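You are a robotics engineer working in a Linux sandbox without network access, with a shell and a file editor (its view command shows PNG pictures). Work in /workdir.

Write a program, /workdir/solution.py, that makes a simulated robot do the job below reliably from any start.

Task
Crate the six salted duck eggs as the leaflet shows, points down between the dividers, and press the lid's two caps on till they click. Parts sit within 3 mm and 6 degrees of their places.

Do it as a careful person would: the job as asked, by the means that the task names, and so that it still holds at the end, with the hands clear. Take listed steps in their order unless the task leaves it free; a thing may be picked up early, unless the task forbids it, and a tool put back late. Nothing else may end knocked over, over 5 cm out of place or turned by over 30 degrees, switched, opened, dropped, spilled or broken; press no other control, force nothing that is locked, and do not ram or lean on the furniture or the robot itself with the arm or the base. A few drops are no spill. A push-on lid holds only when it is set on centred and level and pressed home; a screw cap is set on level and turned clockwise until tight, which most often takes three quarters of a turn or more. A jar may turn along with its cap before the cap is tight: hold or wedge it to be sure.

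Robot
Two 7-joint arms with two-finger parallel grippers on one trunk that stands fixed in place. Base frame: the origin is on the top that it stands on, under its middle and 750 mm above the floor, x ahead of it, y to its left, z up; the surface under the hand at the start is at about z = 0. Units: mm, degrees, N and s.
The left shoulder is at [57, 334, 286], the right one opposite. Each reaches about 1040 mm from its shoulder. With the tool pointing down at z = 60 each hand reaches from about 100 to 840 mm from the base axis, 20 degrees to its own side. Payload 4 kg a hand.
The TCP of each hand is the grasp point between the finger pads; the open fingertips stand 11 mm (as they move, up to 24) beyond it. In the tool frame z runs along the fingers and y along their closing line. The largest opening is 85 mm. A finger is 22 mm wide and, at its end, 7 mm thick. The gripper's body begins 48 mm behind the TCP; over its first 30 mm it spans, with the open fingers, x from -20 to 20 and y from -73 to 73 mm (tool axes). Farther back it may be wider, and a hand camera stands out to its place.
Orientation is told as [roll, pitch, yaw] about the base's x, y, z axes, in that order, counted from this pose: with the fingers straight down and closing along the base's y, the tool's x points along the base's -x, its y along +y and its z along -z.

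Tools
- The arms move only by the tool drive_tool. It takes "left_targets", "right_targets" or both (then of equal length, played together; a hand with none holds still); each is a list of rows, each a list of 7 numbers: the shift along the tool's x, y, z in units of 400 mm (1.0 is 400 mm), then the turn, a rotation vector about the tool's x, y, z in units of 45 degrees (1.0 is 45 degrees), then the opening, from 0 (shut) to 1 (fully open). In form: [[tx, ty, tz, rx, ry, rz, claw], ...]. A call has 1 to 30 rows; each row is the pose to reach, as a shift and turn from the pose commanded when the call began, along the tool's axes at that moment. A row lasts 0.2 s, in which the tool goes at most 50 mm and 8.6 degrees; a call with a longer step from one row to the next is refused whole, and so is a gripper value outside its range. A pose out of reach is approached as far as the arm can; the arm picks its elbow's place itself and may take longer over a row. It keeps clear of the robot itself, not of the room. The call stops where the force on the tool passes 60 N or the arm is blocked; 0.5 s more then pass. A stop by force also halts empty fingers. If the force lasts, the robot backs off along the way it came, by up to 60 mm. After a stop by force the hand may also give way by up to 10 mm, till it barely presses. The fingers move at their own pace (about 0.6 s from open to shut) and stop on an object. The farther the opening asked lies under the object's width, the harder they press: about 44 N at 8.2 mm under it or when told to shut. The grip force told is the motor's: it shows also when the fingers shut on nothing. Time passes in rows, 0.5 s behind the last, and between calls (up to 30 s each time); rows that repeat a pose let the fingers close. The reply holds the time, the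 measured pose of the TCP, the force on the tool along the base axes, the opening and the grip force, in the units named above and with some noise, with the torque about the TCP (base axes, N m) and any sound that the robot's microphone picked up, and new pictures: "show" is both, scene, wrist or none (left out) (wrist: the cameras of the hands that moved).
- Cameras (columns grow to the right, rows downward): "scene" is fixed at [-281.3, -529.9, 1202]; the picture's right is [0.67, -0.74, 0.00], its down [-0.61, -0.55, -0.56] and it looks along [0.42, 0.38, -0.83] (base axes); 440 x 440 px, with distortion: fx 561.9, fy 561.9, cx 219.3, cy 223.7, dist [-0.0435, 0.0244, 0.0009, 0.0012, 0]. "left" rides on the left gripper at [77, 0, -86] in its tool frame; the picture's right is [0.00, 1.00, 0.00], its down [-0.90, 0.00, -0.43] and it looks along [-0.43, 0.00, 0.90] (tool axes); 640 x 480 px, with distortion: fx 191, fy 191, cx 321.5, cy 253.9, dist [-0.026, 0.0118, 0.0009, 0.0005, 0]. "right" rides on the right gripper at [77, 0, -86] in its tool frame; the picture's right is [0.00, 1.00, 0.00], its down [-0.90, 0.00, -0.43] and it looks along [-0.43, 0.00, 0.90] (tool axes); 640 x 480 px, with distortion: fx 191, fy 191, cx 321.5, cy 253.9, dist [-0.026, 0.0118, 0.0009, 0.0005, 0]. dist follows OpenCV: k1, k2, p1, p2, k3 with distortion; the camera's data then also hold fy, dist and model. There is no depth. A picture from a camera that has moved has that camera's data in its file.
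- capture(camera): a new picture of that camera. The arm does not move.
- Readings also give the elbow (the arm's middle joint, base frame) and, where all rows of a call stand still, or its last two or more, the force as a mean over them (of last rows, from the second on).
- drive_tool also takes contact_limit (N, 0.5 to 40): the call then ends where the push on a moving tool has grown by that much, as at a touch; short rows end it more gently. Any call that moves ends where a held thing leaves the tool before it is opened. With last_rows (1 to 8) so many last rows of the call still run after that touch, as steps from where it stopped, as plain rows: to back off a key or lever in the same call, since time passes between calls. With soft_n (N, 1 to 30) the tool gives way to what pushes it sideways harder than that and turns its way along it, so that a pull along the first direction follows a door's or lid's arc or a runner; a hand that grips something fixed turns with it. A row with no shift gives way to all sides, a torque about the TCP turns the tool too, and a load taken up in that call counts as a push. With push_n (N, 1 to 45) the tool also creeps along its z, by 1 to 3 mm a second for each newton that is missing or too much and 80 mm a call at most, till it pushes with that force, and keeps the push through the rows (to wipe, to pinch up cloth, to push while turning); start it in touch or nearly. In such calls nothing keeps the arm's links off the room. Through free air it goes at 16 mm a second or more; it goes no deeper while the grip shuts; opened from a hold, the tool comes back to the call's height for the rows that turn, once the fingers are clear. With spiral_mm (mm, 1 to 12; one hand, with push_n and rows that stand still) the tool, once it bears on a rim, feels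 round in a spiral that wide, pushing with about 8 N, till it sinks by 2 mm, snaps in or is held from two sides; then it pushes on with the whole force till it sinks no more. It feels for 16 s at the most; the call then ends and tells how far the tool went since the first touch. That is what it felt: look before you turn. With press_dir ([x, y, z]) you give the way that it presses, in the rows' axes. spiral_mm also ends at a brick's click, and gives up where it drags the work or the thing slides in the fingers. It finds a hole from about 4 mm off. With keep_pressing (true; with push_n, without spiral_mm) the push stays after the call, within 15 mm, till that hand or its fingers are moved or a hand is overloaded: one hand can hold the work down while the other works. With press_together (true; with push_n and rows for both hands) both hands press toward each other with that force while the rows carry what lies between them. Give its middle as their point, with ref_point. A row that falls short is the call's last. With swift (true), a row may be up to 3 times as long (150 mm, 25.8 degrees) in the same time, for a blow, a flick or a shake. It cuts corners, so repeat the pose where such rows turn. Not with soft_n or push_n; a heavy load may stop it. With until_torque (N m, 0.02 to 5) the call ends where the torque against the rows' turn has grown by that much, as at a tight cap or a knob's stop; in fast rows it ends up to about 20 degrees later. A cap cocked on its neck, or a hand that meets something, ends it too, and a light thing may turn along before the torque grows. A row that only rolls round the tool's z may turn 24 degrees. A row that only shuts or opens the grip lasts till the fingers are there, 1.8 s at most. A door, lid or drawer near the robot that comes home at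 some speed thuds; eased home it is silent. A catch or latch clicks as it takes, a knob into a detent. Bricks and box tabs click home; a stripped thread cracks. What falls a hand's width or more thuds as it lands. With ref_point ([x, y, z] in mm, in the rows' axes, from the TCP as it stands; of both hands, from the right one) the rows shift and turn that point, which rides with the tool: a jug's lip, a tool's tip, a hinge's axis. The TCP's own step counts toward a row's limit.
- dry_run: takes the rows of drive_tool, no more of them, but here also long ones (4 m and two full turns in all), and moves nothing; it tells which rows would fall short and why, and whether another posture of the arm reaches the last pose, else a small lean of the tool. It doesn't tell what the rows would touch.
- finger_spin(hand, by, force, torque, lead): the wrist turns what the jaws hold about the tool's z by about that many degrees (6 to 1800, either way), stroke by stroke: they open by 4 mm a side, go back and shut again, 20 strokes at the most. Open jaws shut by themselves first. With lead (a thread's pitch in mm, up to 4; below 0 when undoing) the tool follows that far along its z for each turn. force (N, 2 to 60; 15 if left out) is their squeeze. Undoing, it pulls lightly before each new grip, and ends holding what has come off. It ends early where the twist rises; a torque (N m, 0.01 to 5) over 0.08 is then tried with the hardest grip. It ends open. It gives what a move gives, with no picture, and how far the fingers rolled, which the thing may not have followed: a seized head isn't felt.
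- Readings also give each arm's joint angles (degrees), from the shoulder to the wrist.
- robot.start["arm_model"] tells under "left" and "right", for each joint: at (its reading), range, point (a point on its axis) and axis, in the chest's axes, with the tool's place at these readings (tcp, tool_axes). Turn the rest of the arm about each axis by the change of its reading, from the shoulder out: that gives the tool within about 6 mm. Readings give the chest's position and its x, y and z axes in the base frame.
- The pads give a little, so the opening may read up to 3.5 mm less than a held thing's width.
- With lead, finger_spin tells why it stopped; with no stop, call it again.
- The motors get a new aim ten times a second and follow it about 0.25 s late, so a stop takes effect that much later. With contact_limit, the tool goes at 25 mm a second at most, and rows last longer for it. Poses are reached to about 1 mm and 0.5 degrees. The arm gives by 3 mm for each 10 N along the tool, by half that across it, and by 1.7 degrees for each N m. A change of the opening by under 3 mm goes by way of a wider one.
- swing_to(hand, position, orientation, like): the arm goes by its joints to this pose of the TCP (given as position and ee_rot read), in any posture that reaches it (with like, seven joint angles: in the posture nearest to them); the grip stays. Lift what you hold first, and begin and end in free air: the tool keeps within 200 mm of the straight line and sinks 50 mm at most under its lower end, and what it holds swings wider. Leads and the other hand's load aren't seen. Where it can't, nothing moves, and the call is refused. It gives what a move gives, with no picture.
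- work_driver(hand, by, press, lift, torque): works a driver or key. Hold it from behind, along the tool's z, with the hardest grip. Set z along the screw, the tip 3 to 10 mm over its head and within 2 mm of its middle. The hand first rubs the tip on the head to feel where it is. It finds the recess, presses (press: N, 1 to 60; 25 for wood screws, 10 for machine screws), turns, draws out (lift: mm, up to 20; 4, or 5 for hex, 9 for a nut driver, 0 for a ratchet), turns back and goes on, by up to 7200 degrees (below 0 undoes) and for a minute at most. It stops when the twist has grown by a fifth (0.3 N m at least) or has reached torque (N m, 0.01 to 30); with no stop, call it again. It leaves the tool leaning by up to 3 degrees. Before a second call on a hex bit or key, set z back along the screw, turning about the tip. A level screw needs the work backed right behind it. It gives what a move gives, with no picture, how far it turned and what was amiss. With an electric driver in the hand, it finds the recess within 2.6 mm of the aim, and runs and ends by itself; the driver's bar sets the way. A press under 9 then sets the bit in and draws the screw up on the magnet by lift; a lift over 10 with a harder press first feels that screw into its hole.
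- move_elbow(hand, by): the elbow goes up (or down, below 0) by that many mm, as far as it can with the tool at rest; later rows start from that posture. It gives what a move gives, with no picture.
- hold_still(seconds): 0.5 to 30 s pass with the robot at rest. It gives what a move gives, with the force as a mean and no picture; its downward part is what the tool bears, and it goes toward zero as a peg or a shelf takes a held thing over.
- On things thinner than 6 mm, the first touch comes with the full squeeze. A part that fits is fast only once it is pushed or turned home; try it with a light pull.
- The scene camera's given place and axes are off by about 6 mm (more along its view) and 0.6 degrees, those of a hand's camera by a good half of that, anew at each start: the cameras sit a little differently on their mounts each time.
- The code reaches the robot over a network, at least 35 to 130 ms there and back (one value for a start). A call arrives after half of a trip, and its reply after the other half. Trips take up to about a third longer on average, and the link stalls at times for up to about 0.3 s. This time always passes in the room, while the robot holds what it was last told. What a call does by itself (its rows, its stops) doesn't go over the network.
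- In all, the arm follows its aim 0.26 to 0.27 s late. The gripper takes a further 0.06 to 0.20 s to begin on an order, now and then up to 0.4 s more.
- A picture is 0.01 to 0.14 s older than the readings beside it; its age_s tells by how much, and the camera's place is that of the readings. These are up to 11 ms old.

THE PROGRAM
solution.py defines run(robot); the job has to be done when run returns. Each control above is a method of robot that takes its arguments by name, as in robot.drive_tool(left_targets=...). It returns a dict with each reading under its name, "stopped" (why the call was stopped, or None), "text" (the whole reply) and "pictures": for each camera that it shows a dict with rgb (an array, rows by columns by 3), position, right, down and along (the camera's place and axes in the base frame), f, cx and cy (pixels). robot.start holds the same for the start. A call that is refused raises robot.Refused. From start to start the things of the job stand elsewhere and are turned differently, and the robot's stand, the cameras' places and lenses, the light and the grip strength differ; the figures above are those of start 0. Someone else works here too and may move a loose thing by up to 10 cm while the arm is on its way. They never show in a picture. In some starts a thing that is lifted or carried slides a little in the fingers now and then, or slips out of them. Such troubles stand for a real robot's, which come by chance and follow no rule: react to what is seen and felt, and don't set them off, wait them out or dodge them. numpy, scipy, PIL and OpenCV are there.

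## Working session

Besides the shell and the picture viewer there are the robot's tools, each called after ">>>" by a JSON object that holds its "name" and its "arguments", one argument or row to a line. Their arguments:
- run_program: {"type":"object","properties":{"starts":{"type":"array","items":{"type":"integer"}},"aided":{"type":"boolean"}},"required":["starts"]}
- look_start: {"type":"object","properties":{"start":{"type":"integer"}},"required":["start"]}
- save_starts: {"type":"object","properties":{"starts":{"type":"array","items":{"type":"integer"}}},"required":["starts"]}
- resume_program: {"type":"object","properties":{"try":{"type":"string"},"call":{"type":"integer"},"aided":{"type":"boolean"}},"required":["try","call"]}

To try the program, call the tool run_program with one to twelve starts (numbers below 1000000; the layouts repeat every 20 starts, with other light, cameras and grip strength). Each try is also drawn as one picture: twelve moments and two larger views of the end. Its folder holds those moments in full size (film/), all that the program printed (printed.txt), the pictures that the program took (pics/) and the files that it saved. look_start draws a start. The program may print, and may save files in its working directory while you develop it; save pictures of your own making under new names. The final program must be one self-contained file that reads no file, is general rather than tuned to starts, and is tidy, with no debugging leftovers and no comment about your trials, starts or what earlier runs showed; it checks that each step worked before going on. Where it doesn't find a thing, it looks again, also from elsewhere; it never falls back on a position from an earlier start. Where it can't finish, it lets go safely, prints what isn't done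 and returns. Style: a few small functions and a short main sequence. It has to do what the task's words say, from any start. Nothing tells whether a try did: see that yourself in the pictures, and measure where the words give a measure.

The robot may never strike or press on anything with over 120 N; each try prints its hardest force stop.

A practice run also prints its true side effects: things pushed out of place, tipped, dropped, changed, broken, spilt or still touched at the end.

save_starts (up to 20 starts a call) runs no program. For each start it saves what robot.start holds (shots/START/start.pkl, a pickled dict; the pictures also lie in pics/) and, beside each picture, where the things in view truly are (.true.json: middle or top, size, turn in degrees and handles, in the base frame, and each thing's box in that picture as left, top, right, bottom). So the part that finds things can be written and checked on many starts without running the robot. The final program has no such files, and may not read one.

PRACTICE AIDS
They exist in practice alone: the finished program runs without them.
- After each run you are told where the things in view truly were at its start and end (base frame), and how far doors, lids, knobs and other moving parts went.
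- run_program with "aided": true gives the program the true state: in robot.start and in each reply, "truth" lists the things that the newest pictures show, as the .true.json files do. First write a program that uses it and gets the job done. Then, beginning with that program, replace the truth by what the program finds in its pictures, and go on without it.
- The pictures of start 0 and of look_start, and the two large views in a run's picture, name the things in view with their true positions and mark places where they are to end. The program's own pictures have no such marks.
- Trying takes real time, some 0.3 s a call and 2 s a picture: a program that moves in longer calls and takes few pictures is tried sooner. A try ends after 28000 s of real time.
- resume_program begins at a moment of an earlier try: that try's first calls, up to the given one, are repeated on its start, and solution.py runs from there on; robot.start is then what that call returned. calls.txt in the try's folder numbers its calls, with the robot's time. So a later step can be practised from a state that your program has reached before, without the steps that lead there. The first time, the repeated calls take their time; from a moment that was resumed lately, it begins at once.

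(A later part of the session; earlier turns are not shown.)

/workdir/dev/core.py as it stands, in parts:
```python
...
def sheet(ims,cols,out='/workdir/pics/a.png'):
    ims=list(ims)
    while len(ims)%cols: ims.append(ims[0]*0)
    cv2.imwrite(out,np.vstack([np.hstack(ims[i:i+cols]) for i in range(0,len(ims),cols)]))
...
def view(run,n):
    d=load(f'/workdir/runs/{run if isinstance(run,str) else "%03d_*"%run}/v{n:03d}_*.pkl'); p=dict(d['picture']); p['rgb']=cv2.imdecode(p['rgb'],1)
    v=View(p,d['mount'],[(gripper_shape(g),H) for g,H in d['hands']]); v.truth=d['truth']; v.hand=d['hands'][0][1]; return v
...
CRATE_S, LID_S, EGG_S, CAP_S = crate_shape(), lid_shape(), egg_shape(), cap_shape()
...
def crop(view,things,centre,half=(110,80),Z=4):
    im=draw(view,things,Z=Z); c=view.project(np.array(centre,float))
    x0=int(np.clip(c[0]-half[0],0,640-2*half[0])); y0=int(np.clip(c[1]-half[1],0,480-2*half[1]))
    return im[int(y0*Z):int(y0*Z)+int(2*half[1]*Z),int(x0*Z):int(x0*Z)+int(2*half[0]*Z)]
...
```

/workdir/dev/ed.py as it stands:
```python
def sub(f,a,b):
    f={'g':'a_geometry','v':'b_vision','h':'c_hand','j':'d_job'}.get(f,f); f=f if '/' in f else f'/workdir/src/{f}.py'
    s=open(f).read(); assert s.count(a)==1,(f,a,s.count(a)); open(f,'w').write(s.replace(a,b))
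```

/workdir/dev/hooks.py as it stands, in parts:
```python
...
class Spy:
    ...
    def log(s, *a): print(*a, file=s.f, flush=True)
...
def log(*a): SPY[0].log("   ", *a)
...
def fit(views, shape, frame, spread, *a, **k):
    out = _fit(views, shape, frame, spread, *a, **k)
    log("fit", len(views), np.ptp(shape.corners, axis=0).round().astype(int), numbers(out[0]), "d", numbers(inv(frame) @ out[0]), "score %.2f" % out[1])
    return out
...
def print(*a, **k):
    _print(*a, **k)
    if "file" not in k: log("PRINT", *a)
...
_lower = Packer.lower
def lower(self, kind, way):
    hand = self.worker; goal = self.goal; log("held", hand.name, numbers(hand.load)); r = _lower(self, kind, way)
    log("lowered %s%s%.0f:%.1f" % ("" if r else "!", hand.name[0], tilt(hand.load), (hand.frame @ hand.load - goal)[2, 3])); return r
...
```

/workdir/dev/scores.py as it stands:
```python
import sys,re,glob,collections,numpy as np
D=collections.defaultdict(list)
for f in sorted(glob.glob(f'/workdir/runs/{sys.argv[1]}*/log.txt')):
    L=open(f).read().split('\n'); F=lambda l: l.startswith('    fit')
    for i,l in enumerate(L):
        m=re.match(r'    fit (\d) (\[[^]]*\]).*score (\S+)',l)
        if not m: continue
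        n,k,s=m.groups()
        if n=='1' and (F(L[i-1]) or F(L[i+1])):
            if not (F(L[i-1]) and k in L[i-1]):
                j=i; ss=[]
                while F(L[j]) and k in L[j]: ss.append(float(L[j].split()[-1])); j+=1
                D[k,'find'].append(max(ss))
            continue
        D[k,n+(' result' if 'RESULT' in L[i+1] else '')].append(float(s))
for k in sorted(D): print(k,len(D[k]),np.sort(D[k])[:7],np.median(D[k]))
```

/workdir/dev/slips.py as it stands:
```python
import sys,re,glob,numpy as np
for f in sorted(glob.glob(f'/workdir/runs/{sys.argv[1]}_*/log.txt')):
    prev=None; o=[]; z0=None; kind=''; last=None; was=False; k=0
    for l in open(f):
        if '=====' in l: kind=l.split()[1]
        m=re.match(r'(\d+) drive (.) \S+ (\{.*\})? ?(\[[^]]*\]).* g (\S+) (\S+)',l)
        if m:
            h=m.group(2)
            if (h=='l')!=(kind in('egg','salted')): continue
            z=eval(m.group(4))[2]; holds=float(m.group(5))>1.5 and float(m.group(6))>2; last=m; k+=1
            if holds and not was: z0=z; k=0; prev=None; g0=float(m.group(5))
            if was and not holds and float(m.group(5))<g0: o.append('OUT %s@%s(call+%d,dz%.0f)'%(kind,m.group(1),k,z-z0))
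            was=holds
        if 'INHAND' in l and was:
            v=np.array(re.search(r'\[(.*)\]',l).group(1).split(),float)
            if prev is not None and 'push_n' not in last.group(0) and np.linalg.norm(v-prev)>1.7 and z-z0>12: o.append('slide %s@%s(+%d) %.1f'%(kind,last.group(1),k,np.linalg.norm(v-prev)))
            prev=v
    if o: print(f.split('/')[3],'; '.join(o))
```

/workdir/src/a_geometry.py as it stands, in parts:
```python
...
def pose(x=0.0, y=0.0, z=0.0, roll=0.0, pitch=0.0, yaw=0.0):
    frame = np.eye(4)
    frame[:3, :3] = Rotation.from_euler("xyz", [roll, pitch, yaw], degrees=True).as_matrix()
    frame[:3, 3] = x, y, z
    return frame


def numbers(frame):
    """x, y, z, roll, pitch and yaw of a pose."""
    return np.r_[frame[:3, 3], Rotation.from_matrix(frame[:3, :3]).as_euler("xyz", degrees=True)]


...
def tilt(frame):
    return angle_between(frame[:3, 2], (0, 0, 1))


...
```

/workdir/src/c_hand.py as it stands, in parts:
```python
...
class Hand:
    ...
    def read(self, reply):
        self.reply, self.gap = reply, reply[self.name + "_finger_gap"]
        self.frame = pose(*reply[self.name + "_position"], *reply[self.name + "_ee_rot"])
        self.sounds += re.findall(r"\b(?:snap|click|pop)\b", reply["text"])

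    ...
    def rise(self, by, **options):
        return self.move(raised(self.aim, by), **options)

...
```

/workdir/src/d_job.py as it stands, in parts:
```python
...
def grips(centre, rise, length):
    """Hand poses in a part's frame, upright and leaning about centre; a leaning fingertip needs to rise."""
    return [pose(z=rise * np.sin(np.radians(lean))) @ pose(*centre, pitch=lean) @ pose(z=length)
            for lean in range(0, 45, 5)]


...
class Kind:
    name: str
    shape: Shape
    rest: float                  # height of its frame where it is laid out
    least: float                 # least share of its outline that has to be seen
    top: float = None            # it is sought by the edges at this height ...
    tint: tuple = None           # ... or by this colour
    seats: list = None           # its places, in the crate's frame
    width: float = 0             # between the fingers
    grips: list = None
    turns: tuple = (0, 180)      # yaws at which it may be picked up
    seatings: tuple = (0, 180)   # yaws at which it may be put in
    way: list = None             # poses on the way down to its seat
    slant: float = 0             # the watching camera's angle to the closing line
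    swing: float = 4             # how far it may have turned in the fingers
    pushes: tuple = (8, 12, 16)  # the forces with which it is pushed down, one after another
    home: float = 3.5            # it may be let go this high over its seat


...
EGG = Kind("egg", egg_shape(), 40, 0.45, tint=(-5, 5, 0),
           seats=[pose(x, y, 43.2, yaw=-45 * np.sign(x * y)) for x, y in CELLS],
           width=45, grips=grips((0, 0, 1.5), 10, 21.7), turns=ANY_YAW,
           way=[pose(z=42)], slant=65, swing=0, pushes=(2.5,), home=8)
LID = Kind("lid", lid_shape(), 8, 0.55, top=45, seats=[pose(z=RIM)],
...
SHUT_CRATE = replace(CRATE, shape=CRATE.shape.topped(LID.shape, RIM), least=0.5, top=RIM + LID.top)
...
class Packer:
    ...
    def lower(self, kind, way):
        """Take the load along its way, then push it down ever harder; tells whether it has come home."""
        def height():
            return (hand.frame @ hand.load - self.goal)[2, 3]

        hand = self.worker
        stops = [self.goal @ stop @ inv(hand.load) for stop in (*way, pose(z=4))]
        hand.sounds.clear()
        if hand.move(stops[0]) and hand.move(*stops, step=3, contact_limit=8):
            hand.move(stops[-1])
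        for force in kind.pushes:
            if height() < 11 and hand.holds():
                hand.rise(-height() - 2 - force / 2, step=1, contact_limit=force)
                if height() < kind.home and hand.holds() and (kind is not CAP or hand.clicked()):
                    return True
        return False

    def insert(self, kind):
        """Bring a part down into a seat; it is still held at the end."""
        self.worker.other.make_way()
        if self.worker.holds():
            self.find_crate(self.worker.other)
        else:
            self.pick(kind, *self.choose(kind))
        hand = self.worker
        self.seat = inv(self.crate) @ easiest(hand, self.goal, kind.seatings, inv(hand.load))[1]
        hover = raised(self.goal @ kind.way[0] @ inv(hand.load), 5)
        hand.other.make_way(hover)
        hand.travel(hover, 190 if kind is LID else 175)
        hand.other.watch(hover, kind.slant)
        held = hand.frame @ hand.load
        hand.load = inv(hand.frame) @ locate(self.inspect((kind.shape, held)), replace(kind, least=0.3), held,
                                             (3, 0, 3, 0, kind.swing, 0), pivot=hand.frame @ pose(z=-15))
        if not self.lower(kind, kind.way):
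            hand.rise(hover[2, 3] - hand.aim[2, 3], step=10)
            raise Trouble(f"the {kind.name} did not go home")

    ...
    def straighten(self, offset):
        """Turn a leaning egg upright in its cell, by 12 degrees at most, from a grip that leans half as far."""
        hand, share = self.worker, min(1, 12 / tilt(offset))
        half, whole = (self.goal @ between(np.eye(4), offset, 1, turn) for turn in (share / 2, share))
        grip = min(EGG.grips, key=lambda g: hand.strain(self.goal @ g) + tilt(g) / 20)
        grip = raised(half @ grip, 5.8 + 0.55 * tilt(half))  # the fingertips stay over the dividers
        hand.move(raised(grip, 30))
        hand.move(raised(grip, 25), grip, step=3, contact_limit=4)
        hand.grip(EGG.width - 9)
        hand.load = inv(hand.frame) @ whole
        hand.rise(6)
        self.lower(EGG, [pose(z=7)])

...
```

```bash
cd /workdir && dev/L 022_start17 192 205 && cat > /tmp/v.py <<'E'
exec(open('/workdir/dev/core.py').read())
ims=[]
for ns,c,e in (((230,231),(258.7,137.1,0,0,0,-113.2),(285.7,125.3,43.2,-.4,-1.5,66.8)),((372,373),(262,137.8,0,0,0,-112.5),(256.9,202.8,43.2,-1.1,.5,22.6))):
    for n in ns:
        v=view('022_start17',n); ims.append(crop(v,[(CRATE_S,pose(*c)),(EGG_S,pose(*e))],e[:3],half=(100,70),Z=4))
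sheet(ims,2)
E
python3 /tmp/v.py
```

```text
192 drive l 371.4 cl6 [294.2, 129.4, 113.3] [-0.3, 15.3, 66.5] F [-0.4, 0.0, -0.6] g 44.9 29.3
      TRUE salted duck egg (292.0, 124.0, 90.0) 0 0 
193 drive r 374.3  [297.3, -124.2, 232.2] [-16.8, 6.2, -161.2] F [0.5, -1.0, -0.2] g 9.9 0.1
194 drive r 375.3  [293.2, -64.0, 187.0] [-16.9, 6.0, -161.0] F [-0.7, -0.1, 0.5] g 9.9 0.2
    fit 2 [220 130 101] [ 264.6  134.     0.     0.     0.  -113.4] d [-0.1 -0.1  0.   0.   0.  -0. ] score 0.70
    fit 2 [45 45 62] [291.9 123.7  89.9  -0.3   0.2  66.6] d [-0.5 -0.  -0.  -0.   0.  -0. ] score 0.62
    held left [  0.3   0.  -24.2   0.  -15.1  -0. ]
197 drive l 376.7  [294.7, 128.7, 108.8] [0.3, 15.2, 66.7] F [0.0, -0.2, -1.6] g 44.9 28.7
      TRUE salted duck egg (292.0, 123.0, 86.0) 0 0 
198 drive l 380.2 cl8 [294.4, 127.7, 72.5] [0.5, 15.2, 66.7] F [-0.8, -1.2, 3.8] g 44.9 29.1
      TRUE salted duck egg (292.0, 122.0, 49.0) 1 0 
199 drive l 381.0  [294.2, 128.0, 70.4] [-0.2, 14.8, 66.5] F [2.4, -0.5, 0.4] g 44.9 28.6
      TRUE salted duck egg (292.0, 122.0, 47.0) 0 0 
      TRUE long divider (264.0, 133.0, 30.0) 2 -113.0 
      TRUE short divider (253.0, 107.0, 30.0) 1 67.0 
200 drive l 382.8 cl2.5 [293.7, 128.1, 67.2] [-0.2, 14.8, 66.5] F [1.2, -1.4, 0.6] g 44.9 29.0 row 5 (left hand): TOUCH
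      TRUE salted duck egg (291.0, 122.0, 44.0) 0 0 
      TRUE salted duck egg (314.0, 175.0, 44.0) 1 0 
      TRUE long divider (264.0, 134.0, 30.0) 2 -113.0 
      TRUE short divider (252.0, 107.0, 30.0) 1 67.0 
    lowered l15:0.5
201 drive l 384.0  [293.0, 128.8, 67.8] [0.0, 14.9, 66.5] F [-2.2, -0.4, 1.7] g 50.9 1.1
      TRUE egg crate (259.0, 137.0, 51.0) 0 -113.0 
      TRUE salted duck egg (287.0, 124.0, 44.0) 4 0 
      TRUE salted duck egg (309.0, 178.0, 44.0) 2 0 
      TRUE salted duck egg (232.0, 148.0, 43.0) 2 0 
      TRUE long divider (259.0, 136.0, 30.0) 1 -113.0 
      TRUE short divider (248.0, 110.0, 30.0) 1 67.0 
      TRUE short divider (271.0, 163.0, 30.0) 0 67.0 
202 drive l 385.1  [293.6, 129.5, 104.1] [-0.3, 14.8, 66.5] F [0.4, -0.2, -0.3] g 50.3 0.1
      TRUE salted duck egg (287.0, 124.0, 43.0) 7 0 
      TRUE long divider (259.0, 136.0, 30.0) 0 -113.0 
203 drive l 386.0  [295.1, 129.7, 123.1] [-0.2, 14.8, 66.5] F [0.1, -0.1, -0.3] g 50.3 0.1
```

View /workdir/pics/a.png

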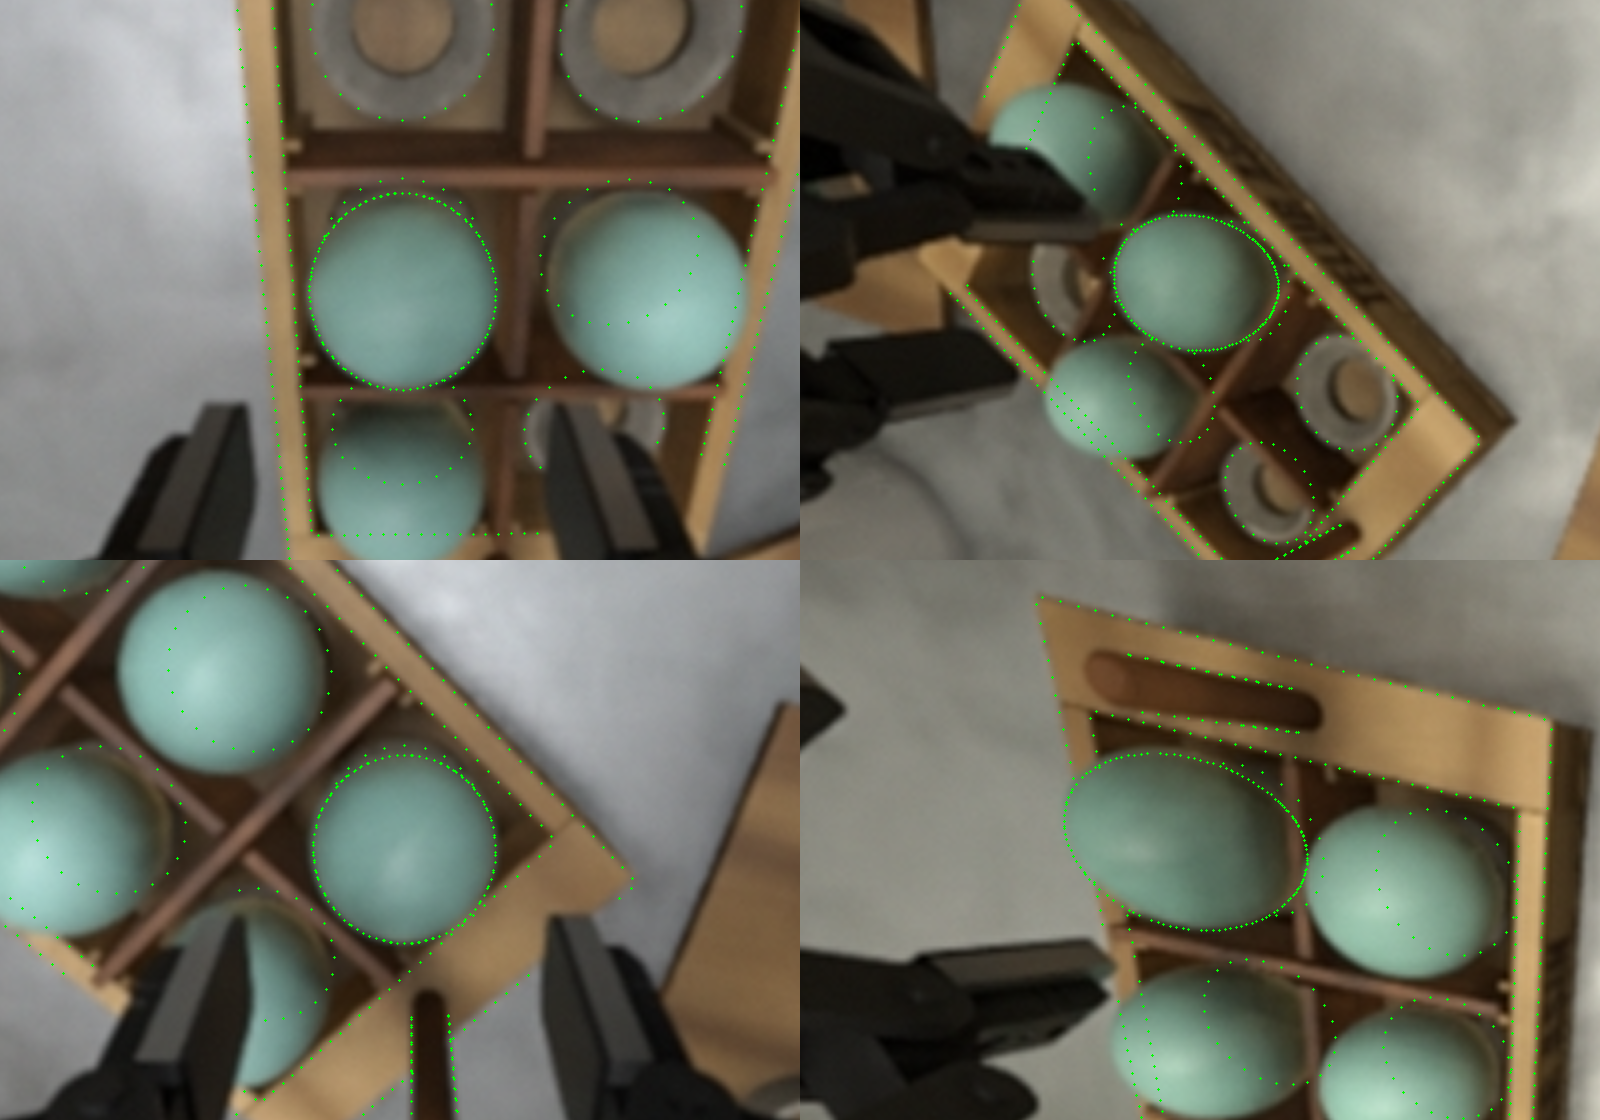

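```bash
cd /workdir && cp -r src /tmp/src_022 && cat > /tmp/e.py <<'E'
exec(open('/workdir/dev/ed.py').read())
sub('j','''    home: float = 3.5            # it may be let go this high over its seat''','''    drop: float = 0              # it is let go this high over its seat''')
sub('j','''yaw=-45 * np.sign(x * y)) for''','''yaw=np.copysign(45, -x * y)) for''')
sub('j','grips((0, 0, 1.5), 10, 21.7)','grips((0, 0, -4), 10, 21.7)')
sub('j','pushes=(2.5,), home=8)','pushes=(2.5,), drop=12)')
sub('j','def lower(self, kind, way):','def lower(self, kind):')
sub('j','return (hand.frame @ hand.load - self.goal)[2, 3]','return (hand.frame @ hand.load - self.goal)[2, 3] - kind.drop')
sub('j','for stop in (*way, pose(z=4))]','for stop in (*kind.way, pose(z=kind.drop + 4))]')
sub('j','hand.rise(-height() - 2 - force / 2, step=1','hand.rise(-height() - 0.7 * force, step=1')
sub('j','height() < kind.home and','height() < 3.5 and')
sub('j','self.lower(kind, kind.way)','self.lower(kind)')
sub('j','5.8 + 0.55 * tilt(half)','11.3 + 0.55 * tilt(half)')
sub('j','self.lower(EGG, [pose(z=7)])','self.lower(replace(EGG, way=[pose(z=7)], drop=0))')
sub('/workdir/dev/hooks.py','def lower(self, kind, way):','def lower(self, kind):')
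sub('/workdir/dev/hooks.py','_lower(self, kind, way)','_lower(self, kind)')
E
python3 /tmp/e.py && dev/B
```

```text
(no output)
```

>>> {"name": "run_program", "arguments": {
  "starts": [17,12,0,11],
  "aided": true
}}

```text
start 17: the program ran to its end; ended at 910 s after 493 calls; force stops 0; side effects: none; picture: runs/023_start17/film.png
truly, at the start (base frame, mm): egg crate middle [265.0, 133.0, 51.0], turned -113.0 degrees; salted duck egg middle [213.0, 459.0, 40.0], turned -82.0 degrees; salted duck egg middle [227.0, 360.0, 40.0], turned -82.0 degrees; salted duck egg middle [297.0, 471.0, 40.0], turned -82.0 degrees; salted duck egg middle [311.0, 372.0, 40.0], turned -82.0 degrees; salted duck egg middle [381.0, 482.0, 40.0], turned -82.0 degrees; salted duck egg middle [395.0, 383.0, 40.0], turned -82.0 degrees; long divider middle [245.0, -117.0, 29.0], turned -88.0 degrees; short divider middle [189.0, -93.0, 29.0], turned 2.0 degrees; short divider middle [193.0, -225.0, 29.0], turned 2.0 degrees; slatted lid middle [391.0, -153.0, 43.0], turned -88.0 degrees; post cap middle [243.0, -242.0, 18.0], turned -88.0 degrees; post cap middle [289.0, -266.0, 18.0], turned -88.0 degrees; egg board middle [319.0, 423.0, 15.0], turned -82.0 degrees; egg crate leaflet middle [595.0, 159.0, 133.0], turned -90.0 degrees; crate parts board middle [321.0, -155.0, 15.0], turned -88.0 degrees
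truly, at the end (base frame, mm): egg crate middle [263.0, 135.0, 51.0], turned -112.0 degrees; salted duck egg middle [291.0, 124.0, 43.0], turned 10.0 degrees; salted duck egg middle [269.0, 70.0, 43.0], turned 69.0 degrees; salted duck egg middle [214.0, 93.0, 43.0], turned -176.0 degrees; salted duck egg middle [313.0, 177.0, 44.0], turned 61.0 degrees; salted duck egg middle [259.0, 200.0, 43.0], turned 98.0 degrees; salted duck egg middle [236.0, 147.0, 44.0], turned 102.0 degrees; long divider middle [264.0, 135.0, 30.0], turned -112.0 degrees; short divider middle [253.0, 109.0, 30.0], turned 68.0 degrees; short divider middle [275.0, 162.0, 30.0], turned 67.0 degrees; slatted lid middle [264.0, 135.0, 76.0], turned -112.0 degrees; post cap middle [301.0, 226.0, 98.0], turned -34.0 degrees; post cap middle [290.0, -266.0, 18.0], turned -89.0 degrees; egg board middle [320.0, 423.0, 15.0], turned -82.0 degrees; folded yellow t-shirt middle [192.0, -580.0, 31.0], turned -89.0 degrees; folded yellow t-shirt middle [195.0, -576.0, 10.0], turned -91.0 degrees
Trying again: the crate is not where it was expected
Trying again: the crate is not where it was expected
Trying again: the crate is not where it was expected
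Trying again: the crate is not where it was expected
Trying again: the crate is not where it was expected
Stopped: the crate is not where it was expected. Not done: cap

start 12: the program ran to its end; ended at 762 s after 436 calls; force stops 0; side effects: none; picture: runs/023_start12/film.png
truly, at the start (base frame, mm): egg crate middle [273.0, -49.0, 51.0], turned 21.0 degrees; salted duck egg middle [276.0, 271.0, 40.0], turned -89.0 degrees; salted duck egg middle [278.0, 171.0, 40.0], turned -89.0 degrees; salted duck egg middle [361.0, 273.0, 40.0], turned -89.0 degrees; salted duck egg middle [363.0, 173.0, 40.0], turned -89.0 degrees; salted duck egg middle [446.0, 274.0, 40.0], turned -89.0 degrees; salted duck egg middle [448.0, 174.0, 40.0], turned -89.0 degrees; long divider middle [298.0, -321.0, 29.0], turned -90.0 degrees; short divider middle [243.0, -295.0, 29.0], turned 0.0 degrees; short divider middle [243.0, -427.0, 29.0], turned 0.0 degrees; slatted lid middle [443.0, -361.0, 43.0], turned -90.0 degrees; post cap middle [293.0, -446.0, 18.0], turned -90.0 degrees; post cap middle [338.0, -471.0, 18.0], turned -90.0 degrees; crate parts board middle [373.0, -361.0, 15.0], turned -90.0 degrees; egg board middle [377.0, 223.0, 15.0], turned -89.0 degrees; egg crate leaflet middle [646.0, -41.0, 133.0], turned -90.0 degrees
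truly, at the end (base frame, mm): egg crate middle [275.0, -54.0, 51.0], turned 22.0 degrees; salted duck egg middle [340.0, -61.0, 43.0], turned -99.0 degrees; salted duck egg middle [286.0, -82.0, 44.0], turned -171.0 degrees; salted duck egg middle [232.0, -103.0, 43.0], turned -97.0 degrees; salted duck egg middle [318.0, -6.0, 44.0], turned -79.0 degrees; salted duck egg middle [264.0, -27.0, 43.0], turned -99.0 degrees; salted duck egg middle [210.0, -48.0, 43.0], turned 172.0 degrees; long divider middle [275.0, -54.0, 30.0], turned 22.0 degrees; short divider middle [302.0, -44.0, 30.0], turned 21.0 degrees; short divider middle [248.0, -65.0, 30.0], turned 21.0 degrees; slatted lid middle [275.0, -54.0, 76.0], turned 22.0 degrees; post cap middle [366.0, -19.0, 98.0], turned 112.0 degrees; post cap middle [184.0, -90.0, 98.0], turned 6.0 degrees; crate parts board middle [375.0, -361.0, 15.0], turned -90.0 degrees; egg board middle [378.0, 224.0, 15.0], turned -89.0 degrees; egg crate leaflet middle [646.0, -41.0, 133.0], turned -90.0 degrees
Trying again: the short divider did not go home
The crate is packed and both caps have clicked.

start 0: the program ran to its end; ended at 704 s after 392 calls; force stops 0; side effects: none; picture: runs/023_start0/film.png
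truly, at the start (base frame, mm): egg crate middle [281.0, 41.0, 51.0], turned -94.0 degrees; salted duck egg middle [225.0, 384.0, 40.0], turned -94.0 degrees; salted duck egg middle [219.0, 284.0, 40.0], turned -94.0 degrees; salted duck egg middle [310.0, 378.0, 40.0], turned -94.0 degrees; salted duck egg middle [303.0, 279.0, 40.0], turned -94.0 degrees; salted duck egg middle [395.0, 373.0, 40.0], turned -94.0 degrees; salted duck egg middle [388.0, 273.0, 40.0], turned -94.0 degrees; long divider middle [255.0, -205.0, 29.0], turned -90.0 degrees; short divider middle [200.0, -179.0, 29.0], turned 0.0 degrees; short divider middle [200.0, -311.0, 29.0], turned 0.0 degrees; slatted lid middle [400.0, -245.0, 43.0], turned -90.0 degrees; post cap middle [250.0, -330.0, 18.0], turned -90.0 degrees; post cap middle [295.0, -355.0, 18.0], turned -90.0 degrees; egg crate leaflet middle [596.0, 59.0, 133.0], turned -90.0 degrees; egg board middle [322.0, 328.0, 15.0], turned -94.0 degrees; crate parts board middle [330.0, -245.0, 15.0], turned -90.0 degrees
truly, at the end (base frame, mm): egg crate middle [224.0, 25.0, 51.0], turned -93.0 degrees; salted duck egg middle [191.0, -30.0, 44.0], turned 63.0 degrees; salted duck egg middle [250.0, -34.0, 43.0], turned -63.0 degrees; salted duck egg middle [257.0, 82.0, 43.0], turned 87.0 degrees; salted duck egg middle [253.0, 24.0, 43.0], turned -3.0 degrees; salted duck egg middle [198.0, 84.0, 44.0], turned 127.0 degrees; salted duck egg middle [194.0, 27.0, 44.0], turned 132.0 degrees; long divider middle [224.0, 26.0, 30.0], turned -93.0 degrees; short divider middle [223.0, -4.0, 30.0], turned 87.0 degrees; short divider middle [225.0, 54.0, 30.0], turned 87.0 degrees; slatted lid middle [223.0, 25.0, 76.0], turned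 -93.0 degrees; post cap middle [229.0, 123.0, 98.0], turned -154.0 degrees; post cap middle [218.0, -72.0, 98.0], turned -129.0 degrees; egg board middle [322.0, 326.0, 15.0], turned -94.0 degrees; crate parts board middle [330.0, -245.0, 15.0], turned -90.0 degrees; egg crate leaflet middle [596.0, 59.0, 133.0], turned -90.0 degrees
Trying again: the egg is not in the fingers
Trying again: the right hand was stopped on its way
The crate is packed and both caps have clicked.

start 11: the program ran to its end; ended at 711 s after 416 calls; force stops 0; side effects: none; picture: runs/023_start11/film.png
truly, at the start (base frame, mm): egg crate middle [236.0, 51.0, 51.0], turned -90.0 degrees; salted duck egg middle [219.0, 378.0, 40.0], turned -88.0 degrees; salted duck egg middle [223.0, 278.0, 40.0], turned -88.0 degrees; salted duck egg middle [304.0, 381.0, 40.0], turned -88.0 degrees; salted duck egg middle [308.0, 281.0, 40.0], turned -88.0 degrees; salted duck egg middle [389.0, 384.0, 40.0], turned -88.0 degrees; salted duck egg middle [393.0, 284.0, 40.0], turned -88.0 degrees; long divider middle [239.0, -196.0, 29.0], turned -88.0 degrees; short divider middle [183.0, -172.0, 29.0], turned 2.0 degrees; short divider middle [188.0, -304.0, 29.0], turned 2.0 degrees; slatted lid middle [386.0, -230.0, 43.0], turned -88.0 degrees; post cap middle [239.0, -321.0, 18.0], turned -88.0 degrees; post cap middle [293.0, -315.0, 18.0], turned 129.0 degrees; crate parts board middle [316.0, -233.0, 15.0], turned -88.0 degrees; egg board middle [321.0, 332.0, 15.0], turned -88.0 degrees; egg crate leaflet middle [598.0, 72.0, 133.0], turned -90.0 degrees
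truly, at the end (base frame, mm): egg crate middle [233.0, 49.0, 51.0], turned -90.0 degrees; salted duck egg middle [262.0, -9.0, 44.0], turned -100.0 degrees; salted duck egg middle [203.0, -9.0, 44.0], turned 48.0 degrees; salted duck egg middle [263.0, 49.0, 44.0], turned -4.0 degrees; salted duck egg middle [204.0, 49.0, 43.0], turned -90.0 degrees; salted duck egg middle [262.0, 107.0, 43.0], turned -150.0 degrees; salted duck egg middle [203.0, 107.0, 43.0], turned 149.0 degrees; long divider middle [233.0, 49.0, 30.0], turned -90.0 degrees; short divider middle [233.0, 20.0, 30.0], turned 90.0 degrees; short divider middle [233.0, 78.0, 30.0], turned 90.0 degrees; slatted lid middle [233.0, 49.0, 76.0], turned -90.0 degrees; post cap middle [233.0, 147.0, 98.0], turned -61.0 degrees; post cap middle [233.0, -49.0, 98.0], turned 51.0 degrees; egg board middle [320.0, 333.0, 15.0], turned -88.0 degrees; crate parts board middle [314.0, -233.0, 15.0], turned -88.0 degrees; egg crate leaflet middle [598.0, 72.0, 133.0], turned -90.0 degrees
Trying again: the lid is not where it was expected
The crate is packed and both caps have clicked.
```

```bash
cd /workdir && dev/S 23 | sed -E 's/\| j1[^|]*\| j1[^|]*//' | cut -c1-330; python3 dev/slips.py 023; grep -E "fit . \[220 130 111|PRINT|=====" runs/023_start17/log.txt | tail -42 | cut -c1-150 | awk '{ if ($0 ~ /fit 1/ && $NF < 0.45) next; print }'
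```

```text
023_start0 | tilts 0.5/1 12.6/10 3.4/3 0.5/1 14.5/11 2.5/2 2.0/2 3.7/3 0.8/1 | low l0:0.1 r35:1.3 l1:-1.0 l0:10.9 l0:11.1 l6:-0.2 l5:12.0 l20:10.8 l6:0.5 l5:11.2 l20:10.3 l2:-0.6 r0:1.0 l4:0.2 l1:0.6
   174 drive l 329.0  [304.3, 276.9, 98.6] [0.1, 5.1, -59.9]  g 39.2 2.0 j [24, 17, 10, 135, 1, 30, -135] stopped in row 5 (left hand): the held thing left the tool
   @175 Trying again: the egg is not in the fingers
   365 drive r 656.9  [245.3, -174.6, 178.7] [0.3, 5.1, -129.3]  g 13.9 0.1 j [13, 0, -24, 135, -1, 40, 14] stopped in row 15 (right hand): the held thing left the tool
   @365 Trying again: the right hand was stopped on its way
   FINAL 1/0 1/0 1/0 1/3 1/1 1/0 1/0 2/2 1/1 1/0 0/0 1/0
023_start11 | tilts 9.4/7 3.9/3 1.6/1 3.6/3 1.7/1 7.0/6 7.3/6 3.3/3 1.4/1 5.7/4 0.6/2 0.8/1 | low l0:-0.0 r35:0.7 l1:1.2 l0:11.3 l5:0.1 l2:0.9 l0:9.9 l2:0.3 l5:10.1 l4:1.3 l4:-0.2 l20:11.6 l5:10.6 l3:0.3 l15:11.9 r0:-0.0 l1:-0.9 r8:-2.8
   @337 Trying again: the lid is not where it was expected
   FINAL 0/0 0/0 0/0 1/1 1/0 1/2 1/2 1/1 1/1 0/0 0/0 0/0
023_start12 | tilts 14.7/12 3.7/3 1.3/1 14.6/12 3.3/3 0.8/1 18.5/14 2.5/2 2.0/0 11.4/9 4.1/4 2.5/1 | low l5:0.2 l0:0.2 !r15:4.4 r15:0.9 l0:9.8 l6:-0.0 l2:0.0 l0:10.0 l6:0.7 l0:10.7 r0:11.2 r6:-0.4 l0:10.5 l0:10.1 l6:-0.5 l2:0.3 r0:-0.0 r0:0.2 r4:0.8
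   @99 Trying again: the short divider did not go home
   FINAL 0/0 0/0 1/0 0/2 0/0 1/1 0/1 1/1 1/1 0/0 1/0 2/0
023_start17 | tilts 9.5/10 5.7/6 1.8/1 4.8/3 1.3/2 7.0/8 0.6/1 17.1/12 3.7/4 1.7/1 4.4/3 5.2/5 1.9/2 1.4/3 | low r0:0.8 l0:1.0 r0:0.1 l5:11.2 l6:1.5 l7:0.2 l5:10.7 l3:-0.0 l10:10.4 l3:0.0 l0:11.1 l6:0.5 l2:0.2 l20:10.5 l2:1.0 l3:0.4 l10:11.1 r0:-0.4 l1:2.0
   @431 Trying again: the crate is not where it was expected
   @442 Trying again: the crate is not where it was expected
   @453 Trying again: the crate is not where it was expected
   @464 Trying again: the crate is not where it was expected
   @476 Trying again: the crate is not where it was expected
   @487 Stopped: the crate is not where it was expected. Not done: cap
   FINAL 1/0 1/0 1/0 2/1 1/3 1/0 1/2 1/2 0/1 1/0 1/0 197/0
023_start0 OUT egg@174(call+1,dz41); OUT cap@365(call+2,dz142)
023_start11 slide egg@202(+2) 2.7; slide cap@409(+7) 2.6
    ===== egg
    ===== egg
    ===== egg
    ===== egg
    ===== egg
    ===== lid
    ===== cap
    fit 2 [220 130 111] [ 264.6  134.7    0.     0.     0.  -113.1] d [-1.8  0.4  0.   0.   0.   0.5] score 0.65
    fit 2 [220 130 111] [ 264.   135.7    0.     0.     0.  -112.5] d [-0.7 -1.   0.   0.   0.   0.6] score 0.65
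    ===== cap
    fit 2 [220 130 111] [ 264.3  135.1    0.     0.     0.  -112.4] d [0.4 0.5 0.  0.  0.  0.2] score 0.49
    PRINT Trying again: the crate is not where it was expected
    fit 1 [220 130 111] [ 265.8  135.     0.     0.     0.  -112.9] d [ 2.   1.6  0.   0.   0.  -0.4] score 0.57
    fit 2 [220 130 111] [ 264.2  135.     0.     0.     0.  -112.4] d [ 0.7 -1.4  0.   0.   0.   0.6] score 0.48
    PRINT Trying again: the crate is not where it was expected
    fit 1 [220 130 111] [ 266.4  135.     0.     0.     0.  -112.9] d [-0.5  1.3  0.   0.   0.  -0.4] score 0.59
    fit 2 [220 130 111] [ 264.5  134.9    0.     0.     0.  -112.3] d [ 0.8 -1.7  0.   0.   0.   0.7] score 0.46
    PRINT Trying again: the crate is not where it was expected
    fit 1 [220 130 111] [ 265.9  134.6    0.     0.     0.  -112.9] d [ 0.   1.   0.   0.   0.  -0.4] score 0.57
    fit 2 [220 130 111] [ 264.3  135.2    0.     0.     0.  -112.2] d [ 0.1 -1.7  0.   0.   0.   0.6] score 0.46
    PRINT Trying again: the crate is not where it was expected
    fit 1 [220 130 111] [ 265.5  134.8    0.     0.     0.  -112.9] d [ 2.3  1.5  0.   0.   0.  -0.4] score 0.58
    fit 2 [220 130 111] [ 263.8  135.1    0.     0.     0.  -112.4] d [ 0.4 -1.7  0.   0.   0.   0.5] score 0.45
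    PRINT Trying again: the crate is not where it was expected
    fit 1 [220 130 111] [ 266.   134.3    0.     0.     0.  -113. ] d [ 0.3  1.2  0.   0.   0.  -0.5] score 0.55
    fit 2 [220 130 111] [ 264.1  134.7    0.     0.     0.  -112.2] d [ 0.4 -1.9  0.   0.   0.   0.8] score 0.45
    PRINT Stopped: the crate is not where it was expected. Not done: cap
```

```bash
cd /workdir && sed -n '/^355 /,/^376 /p' runs/023_start0/log.txt | sed -E 's/ j \[[^]]*\]//' | cut -c1-200 | grep -v -E "capture|fit 1 \[220"
```

```text
355 drive l 636.5  [381.1, 328.3, 199.3] [0.2, 0.0, 180.0] F [0.5, -0.2, -0.1] g 28.5 0.0
356 drive r 637.9  [299.9, -291.6, 230.7] [0.2, -11.7, 179.9] F [0.0, 0.0, -0.8] g 10.6 0.0
    fit 1 [23 23 18] [ 294.6 -355.3   18.     0.     0.   135. ] d [0.1 0.5 0.  0.  0.  0. ] score 0.87
358 drive r 643.0  [295.9, -357.7, 159.7] [0.1, 10.1, -60.1] F [-0.4, 0.5, -0.6] g 43.2 0.1
359 drive r 646.6 {'contact_limit': 6} [295.9, -357.6, 86.0] [0.1, 10.0, -60.2] F [0.0, 0.4, 0.0] g 43.2 0.1
    fit 1 [23 23 18] [ 294.9 -355.4   18.     0.     0.   -60. ] d [0.3 0.2 0.  0.  0.  0. ] score 0.83
361 drive r 649.5 {'contact_limit': 4} [296.2, -358.5, 35.9] [0.1, 10.0, -60.2] F [-0.3, -0.4, -0.4] g 36.3 0.1
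    fit 1 [23 23 18] [ 294.8 -355.4   18.     0.     0.   -60. ] d [-0.1 -0.1  0.   0.   0.   0. ] score 0.81
363 drive r 651.5  [296.3, -358.5, 36.8] [0.1, 10.0, -60.2] F [0.1, -0.1, 0.6] g 22.2 42.9
      TRUE post cap (294.0, -355.0, 18.0) 0 0 
      INHAND post cap [ -0.9  -0.3 -19.2] 0
364 drive r 653.1  [297.1, -357.6, 78.4] [0.1, 10.0, -60.2] F [0.5, -0.4, -1.2] g 22.2 43.4
      TRUE post cap (295.0, -354.0, 60.0) 0 0 
      INHAND post cap [ -0.9  -0.1 -18.8] 0
365 drive r 656.9  [245.3, -174.6, 178.7] [0.3, 5.1, -129.3] F [0.7, -0.1, -1.2] g 13.9 0.1 stopped in row 15 (right hand): the held thing left the tool; the commanded pose is now the measured one
      TRUE post cap (268.0, -240.0, 18.0) 0 0 MOVED@365
    PRINT Trying again: the right hand was stopped on its way
366 drive r 659.4  [300.6, -292.0, 231.3] [0.1, -12.1, 179.7] F [0.1, -1.2, -0.4] g 13.9 0.1
    fit 1 [23 23 18] [ 267.1 -239.8   18.     0.     0.    45. ] d [ 1.6 -1.3  0.   0.   0.  -0. ] score 0.81
368 drive r 662.9  [380.8, -538.5, 200.0] [0.0, -0.1, -179.8] F [-0.1, -0.4, -0.1] g 13.9 0.1
369 drive l 667.2  [263.8, -240.7, 161.8] [-0.1, 0.1, 104.8] F [-1.7, 0.3, -0.2] g 43.3 0.2
370 drive l 670.8 {'contact_limit': 6} [266.7, -239.5, 84.6] [0.1, 0.2, 104.9] F [-0.5, 0.5, 0.0] g 43.3 0.1
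    fit 1 [23 23 18] [ 267.7 -239.6   18.     0.     0.   105. ] d [ 0.  -0.6  0.   0.   0.  -0. ] score 0.87
372 drive l 673.7 {'contact_limit': 4} [267.4, -239.9, 36.3] [0.1, 0.1, 104.9] F [0.4, 0.3, 0.1] g 36.1 0.1
    fit 1 [23 23 18] [ 267.5 -239.6   18.     0.     0.   105. ] d [0.  0.2 0.  0.  0.  0. ] score 0.77
374 drive l 675.2  [267.4, -239.9, 36.5] [0.1, 0.2, 104.9] F [-0.5, 1.0, -0.3] g 22.7 38.9
      TRUE post cap (267.0, -240.0, 18.0) 0 0 
      INHAND post cap [  0.1   0.4 -18.5] 0
375 drive l 676.8  [267.5, -240.1, 76.6] [0.1, 0.2, 104.9] F [-0.3, 1.0, -0.9] g 22.7 38.8
      TRUE post cap (267.0, -240.0, 58.0) 0 0 
      INHAND post cap [  0.3   0.4 -18.6] 0
376 drive l 679.1  [219.3, -74.4, 174.3] [-0.1, 0.2, 116.6] F [0.2, 0.4, 0.8] g 22.7 38.6
```

```bash
cd /workdir && cat > /tmp/v.py <<'E'
exec(open('/workdir/dev/core.py').read())
ims=[]
c=pose(264.3,135.1,0,0,0,-112.4)
vs=[view('023_start17',n) for n in (430,431)]
for v in vs:
    ims.append(crop(v,[(SHUT_CRATE.shape,c)],(250,100,60),half=(200,170),Z=2))
    print(fit([v],SHUT_CRATE.shape,c,(2,2,0,0,0,1))[1], numbers(fit([v],SHUT_CRATE.shape,c,(2,2,0,0,0,1))[0]))
    f,s,_=fit([v],LID_S,c@pose(z=41),(2,2,0,0,0,1),[(CRATE_S,c)]); print(' lid',s,numbers(f))
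    f,s,_=fit([v],CRATE_S,c,(2,2,0,0,0,1),[(LID_S,c@pose(z=41))]); print(' crate',s,numbers(f))
sheet(ims,2)
E
python3 /tmp/v.py; python3 dev/scores.py '02[023]'
```

```text
0.5728592943494825 [ 264.25  135.29    0.      0.      0.   -112.42]
 lid 0.6193432067516963 [ 264.46  135.35   41.      0.      0.   -112.48]
 crate 0.6109033558757938 [ 262.44  131.9     0.      0.      0.   -112.39]
0.5625910337711961 [ 265.96  134.33    0.      0.      0.   -112.65]
 lid 0.611718007665764 [ 266.46  134.28   41.      0.      0.   -112.89]
 crate 0.5371207875163867 [ 265.57  134.02    0.      0.      0.   -112.75]
('[111   4  35]', '1') 66 [0.46 0.48 0.51 0.52 0.53 0.54 0.54] 0.67
('[111   4  35]', '2') 34 [0.41 0.41 0.46 0.46 0.49 0.49 0.49] 0.58
('[111   4  35]', '2 result') 32 [0.53 0.55 0.55 0.56 0.57 0.57 0.57] 0.615
('[111   4  35]', 'find') 38 [0.35 0.4  0.4  0.42 0.43 0.43 0.47] 0.58
('[169   4  35]', '1') 32 [0.49 0.53 0.53 0.54 0.54 0.55 0.56] 0.61
('[169   4  35]', '2') 16 [0.44 0.48 0.52 0.52 0.54 0.56 0.56] 0.565
('[169   4  35]', '2 result') 16 [0.49 0.52 0.53 0.56 0.56 0.57 0.57] 0.58
('[169   4  35]', 'find') 16 [0.45 0.47 0.51 0.51 0.51 0.52 0.52] 0.54
('[220 129  73]', '1') 31 [0.31 0.68 0.68 0.74 0.74 0.74 0.74] 0.77
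('[220 129  73]', '2') 15 [0.55 0.57 0.63 0.63 0.65 0.65 0.65] 0.66
('[220 129  73]', '2 result') 15 [0.66 0.67 0.69 0.7  0.71 0.72 0.73] 0.74
('[220 129  73]', 'find') 85 [0.63 0.63 0.68 0.68 0.68 0.69 0.69] 0.78
('[220 130 101]', '2') 391 [0.56 0.6  0.6  0.61 0.61 0.62 0.62] 0.8
('[220 130 101]', '3') 32 [0.87 0.88 0.88 0.89 0.89 0.89 0.9 ] 0.92
('[220 130 101]', 'find') 66 [0.84 0.84 0.85 0.87 0.87 0.87 0.88] 0.91
('[220 130 111]', '2') 62 [0.45 0.45 0.46 0.46 0.48 0.49 0.59] 0.69
('[220 130 111]', 'find') 5 [0.55 0.57 0.57 0.58 0.59] 0.57
('[23 23 18]', '1') 94 [0.   0.08 0.14 0.63 0.67 0.67 0.68] 0.86
('[23 23 18]', '2') 28 [0.35 0.39 0.41 0.41 0.42 0.44 0.46] 0.52
('[23 23 18]', '2 result') 28 [0.63 0.64 0.64 0.65 0.65 0.67 0.67] 0.785
('[23 23 18]', 'find') 18 [0.76 0.81 0.82 0.86 0.87 0.87 0.87] 0.905
('[45 45 62]', '1') 220 [0.3  0.32 0.33 0.36 0.4  0.48 0.52] 0.74
('[45 45 62]', '2') 95 [0.43 0.45 0.45 0.45 0.46 0.46 0.46] 0.59
('[45 45 62]', '2 result') 168 [0.48 0.49 0.49 0.5  0.5  0.52 0.52] 0.685
('[45 45 62]', 'find') 86 [0.56 0.57 0.57 0.58 0.59 0.59 0.61] 0.75
```

View /workdir/pics/a.png

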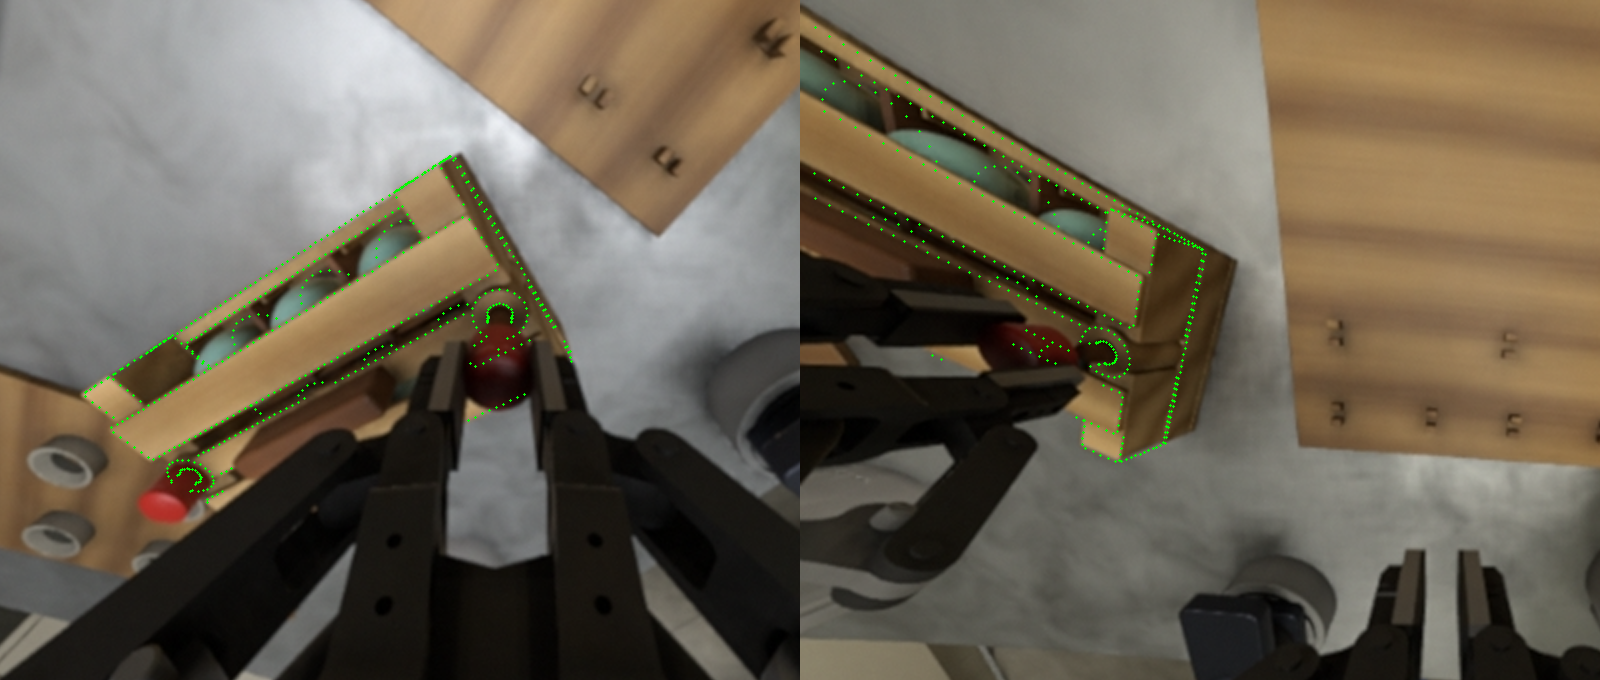

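```bash
cd /workdir && cat > dev/agree.py <<'E'
exec(open('/workdir/dev/core.py').read())
import re,sys
from multiprocessing import Pool
def job(f):
    run=f.split('/')[3]; caps=[]; D=[]; cal=[]
    for l in open(f):
        if ' capture ' in l: caps.append(int(l.split()[0]))
        m=re.search(r'fit (\d) \[220 130 (101|111)\] \[(.*?)\]',l)
        if m and m.group(1)=='2': D.append((caps[-2:],m.group(2),np.array(m.group(3).split(),float)))
        if m and m.group(1)=='3': cal.append(np.array(m.group(3).split(),float))
    out=[]
    for ns,k,c in D[::3]+D[-1:]:
        S=CRATE_S if k=='101' else SHUT_CRATE.shape
        vs=[view(run,n) for n in ns]
        a,b=[fit([v],S,pose(*c),(2,2,0,0,0,1))[0] for v in vs]
        out.append((b-a)[:2,3])
    out=np.array(out)
    return f"{run} cal r-l {(cal[1]-cal[0])[:2]} r-l mean {out.mean(0)} sd {out.std(0)} last {out[-1]} mounts {numbers(vs[0].mount)} {numbers(vs[1].mount)}"
with Pool(8) as p:
    for s in p.map(job,sorted(glob.glob(f'/workdir/runs/{sys.argv[1]}_*/log.txt'))): print(s)
E
nproc; time OMP_NUM_THREADS=1 python3 dev/agree.py '02[023]'
```

```text
2multiprocessing.pool.RemoteTraceback: 
"""
Traceback (most recent call last):
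  File "/workdir/dev/agree.py", line 18, in job
    return f"{run} cal r-l {(cal[1]-cal[0])[:2]} r-l mean {out.mean(0)} sd {out.std(0)} last {out[-1]} mounts {numbers(vs[0].mount)} {numbers(vs[1].mount)}"
                                                                                                                       ^^^^^^^^^^^
AttributeError: 'View' object has no attribute 'mount'
"""

The above exception was the direct cause of the following exception:

Traceback (most recent call last):
  File "/workdir/dev/agree.py", line 20, in <module>
    for s in p.map(job,sorted(glob.glob(f'/workdir/runs/{sys.argv[1]}_*/log.txt'))): print(s)
             ~~~~~^^^^^^^^^^^^^^^^^^^^^^^^^^^^^^^^^^^^^^^^^^^^^^^^^^^^^^^^^^^^^^^^^
AttributeError: 'View' object has no attribute 'mount'

real	0m17.982s
user	0m32.796s
sys	0m0.986s
```

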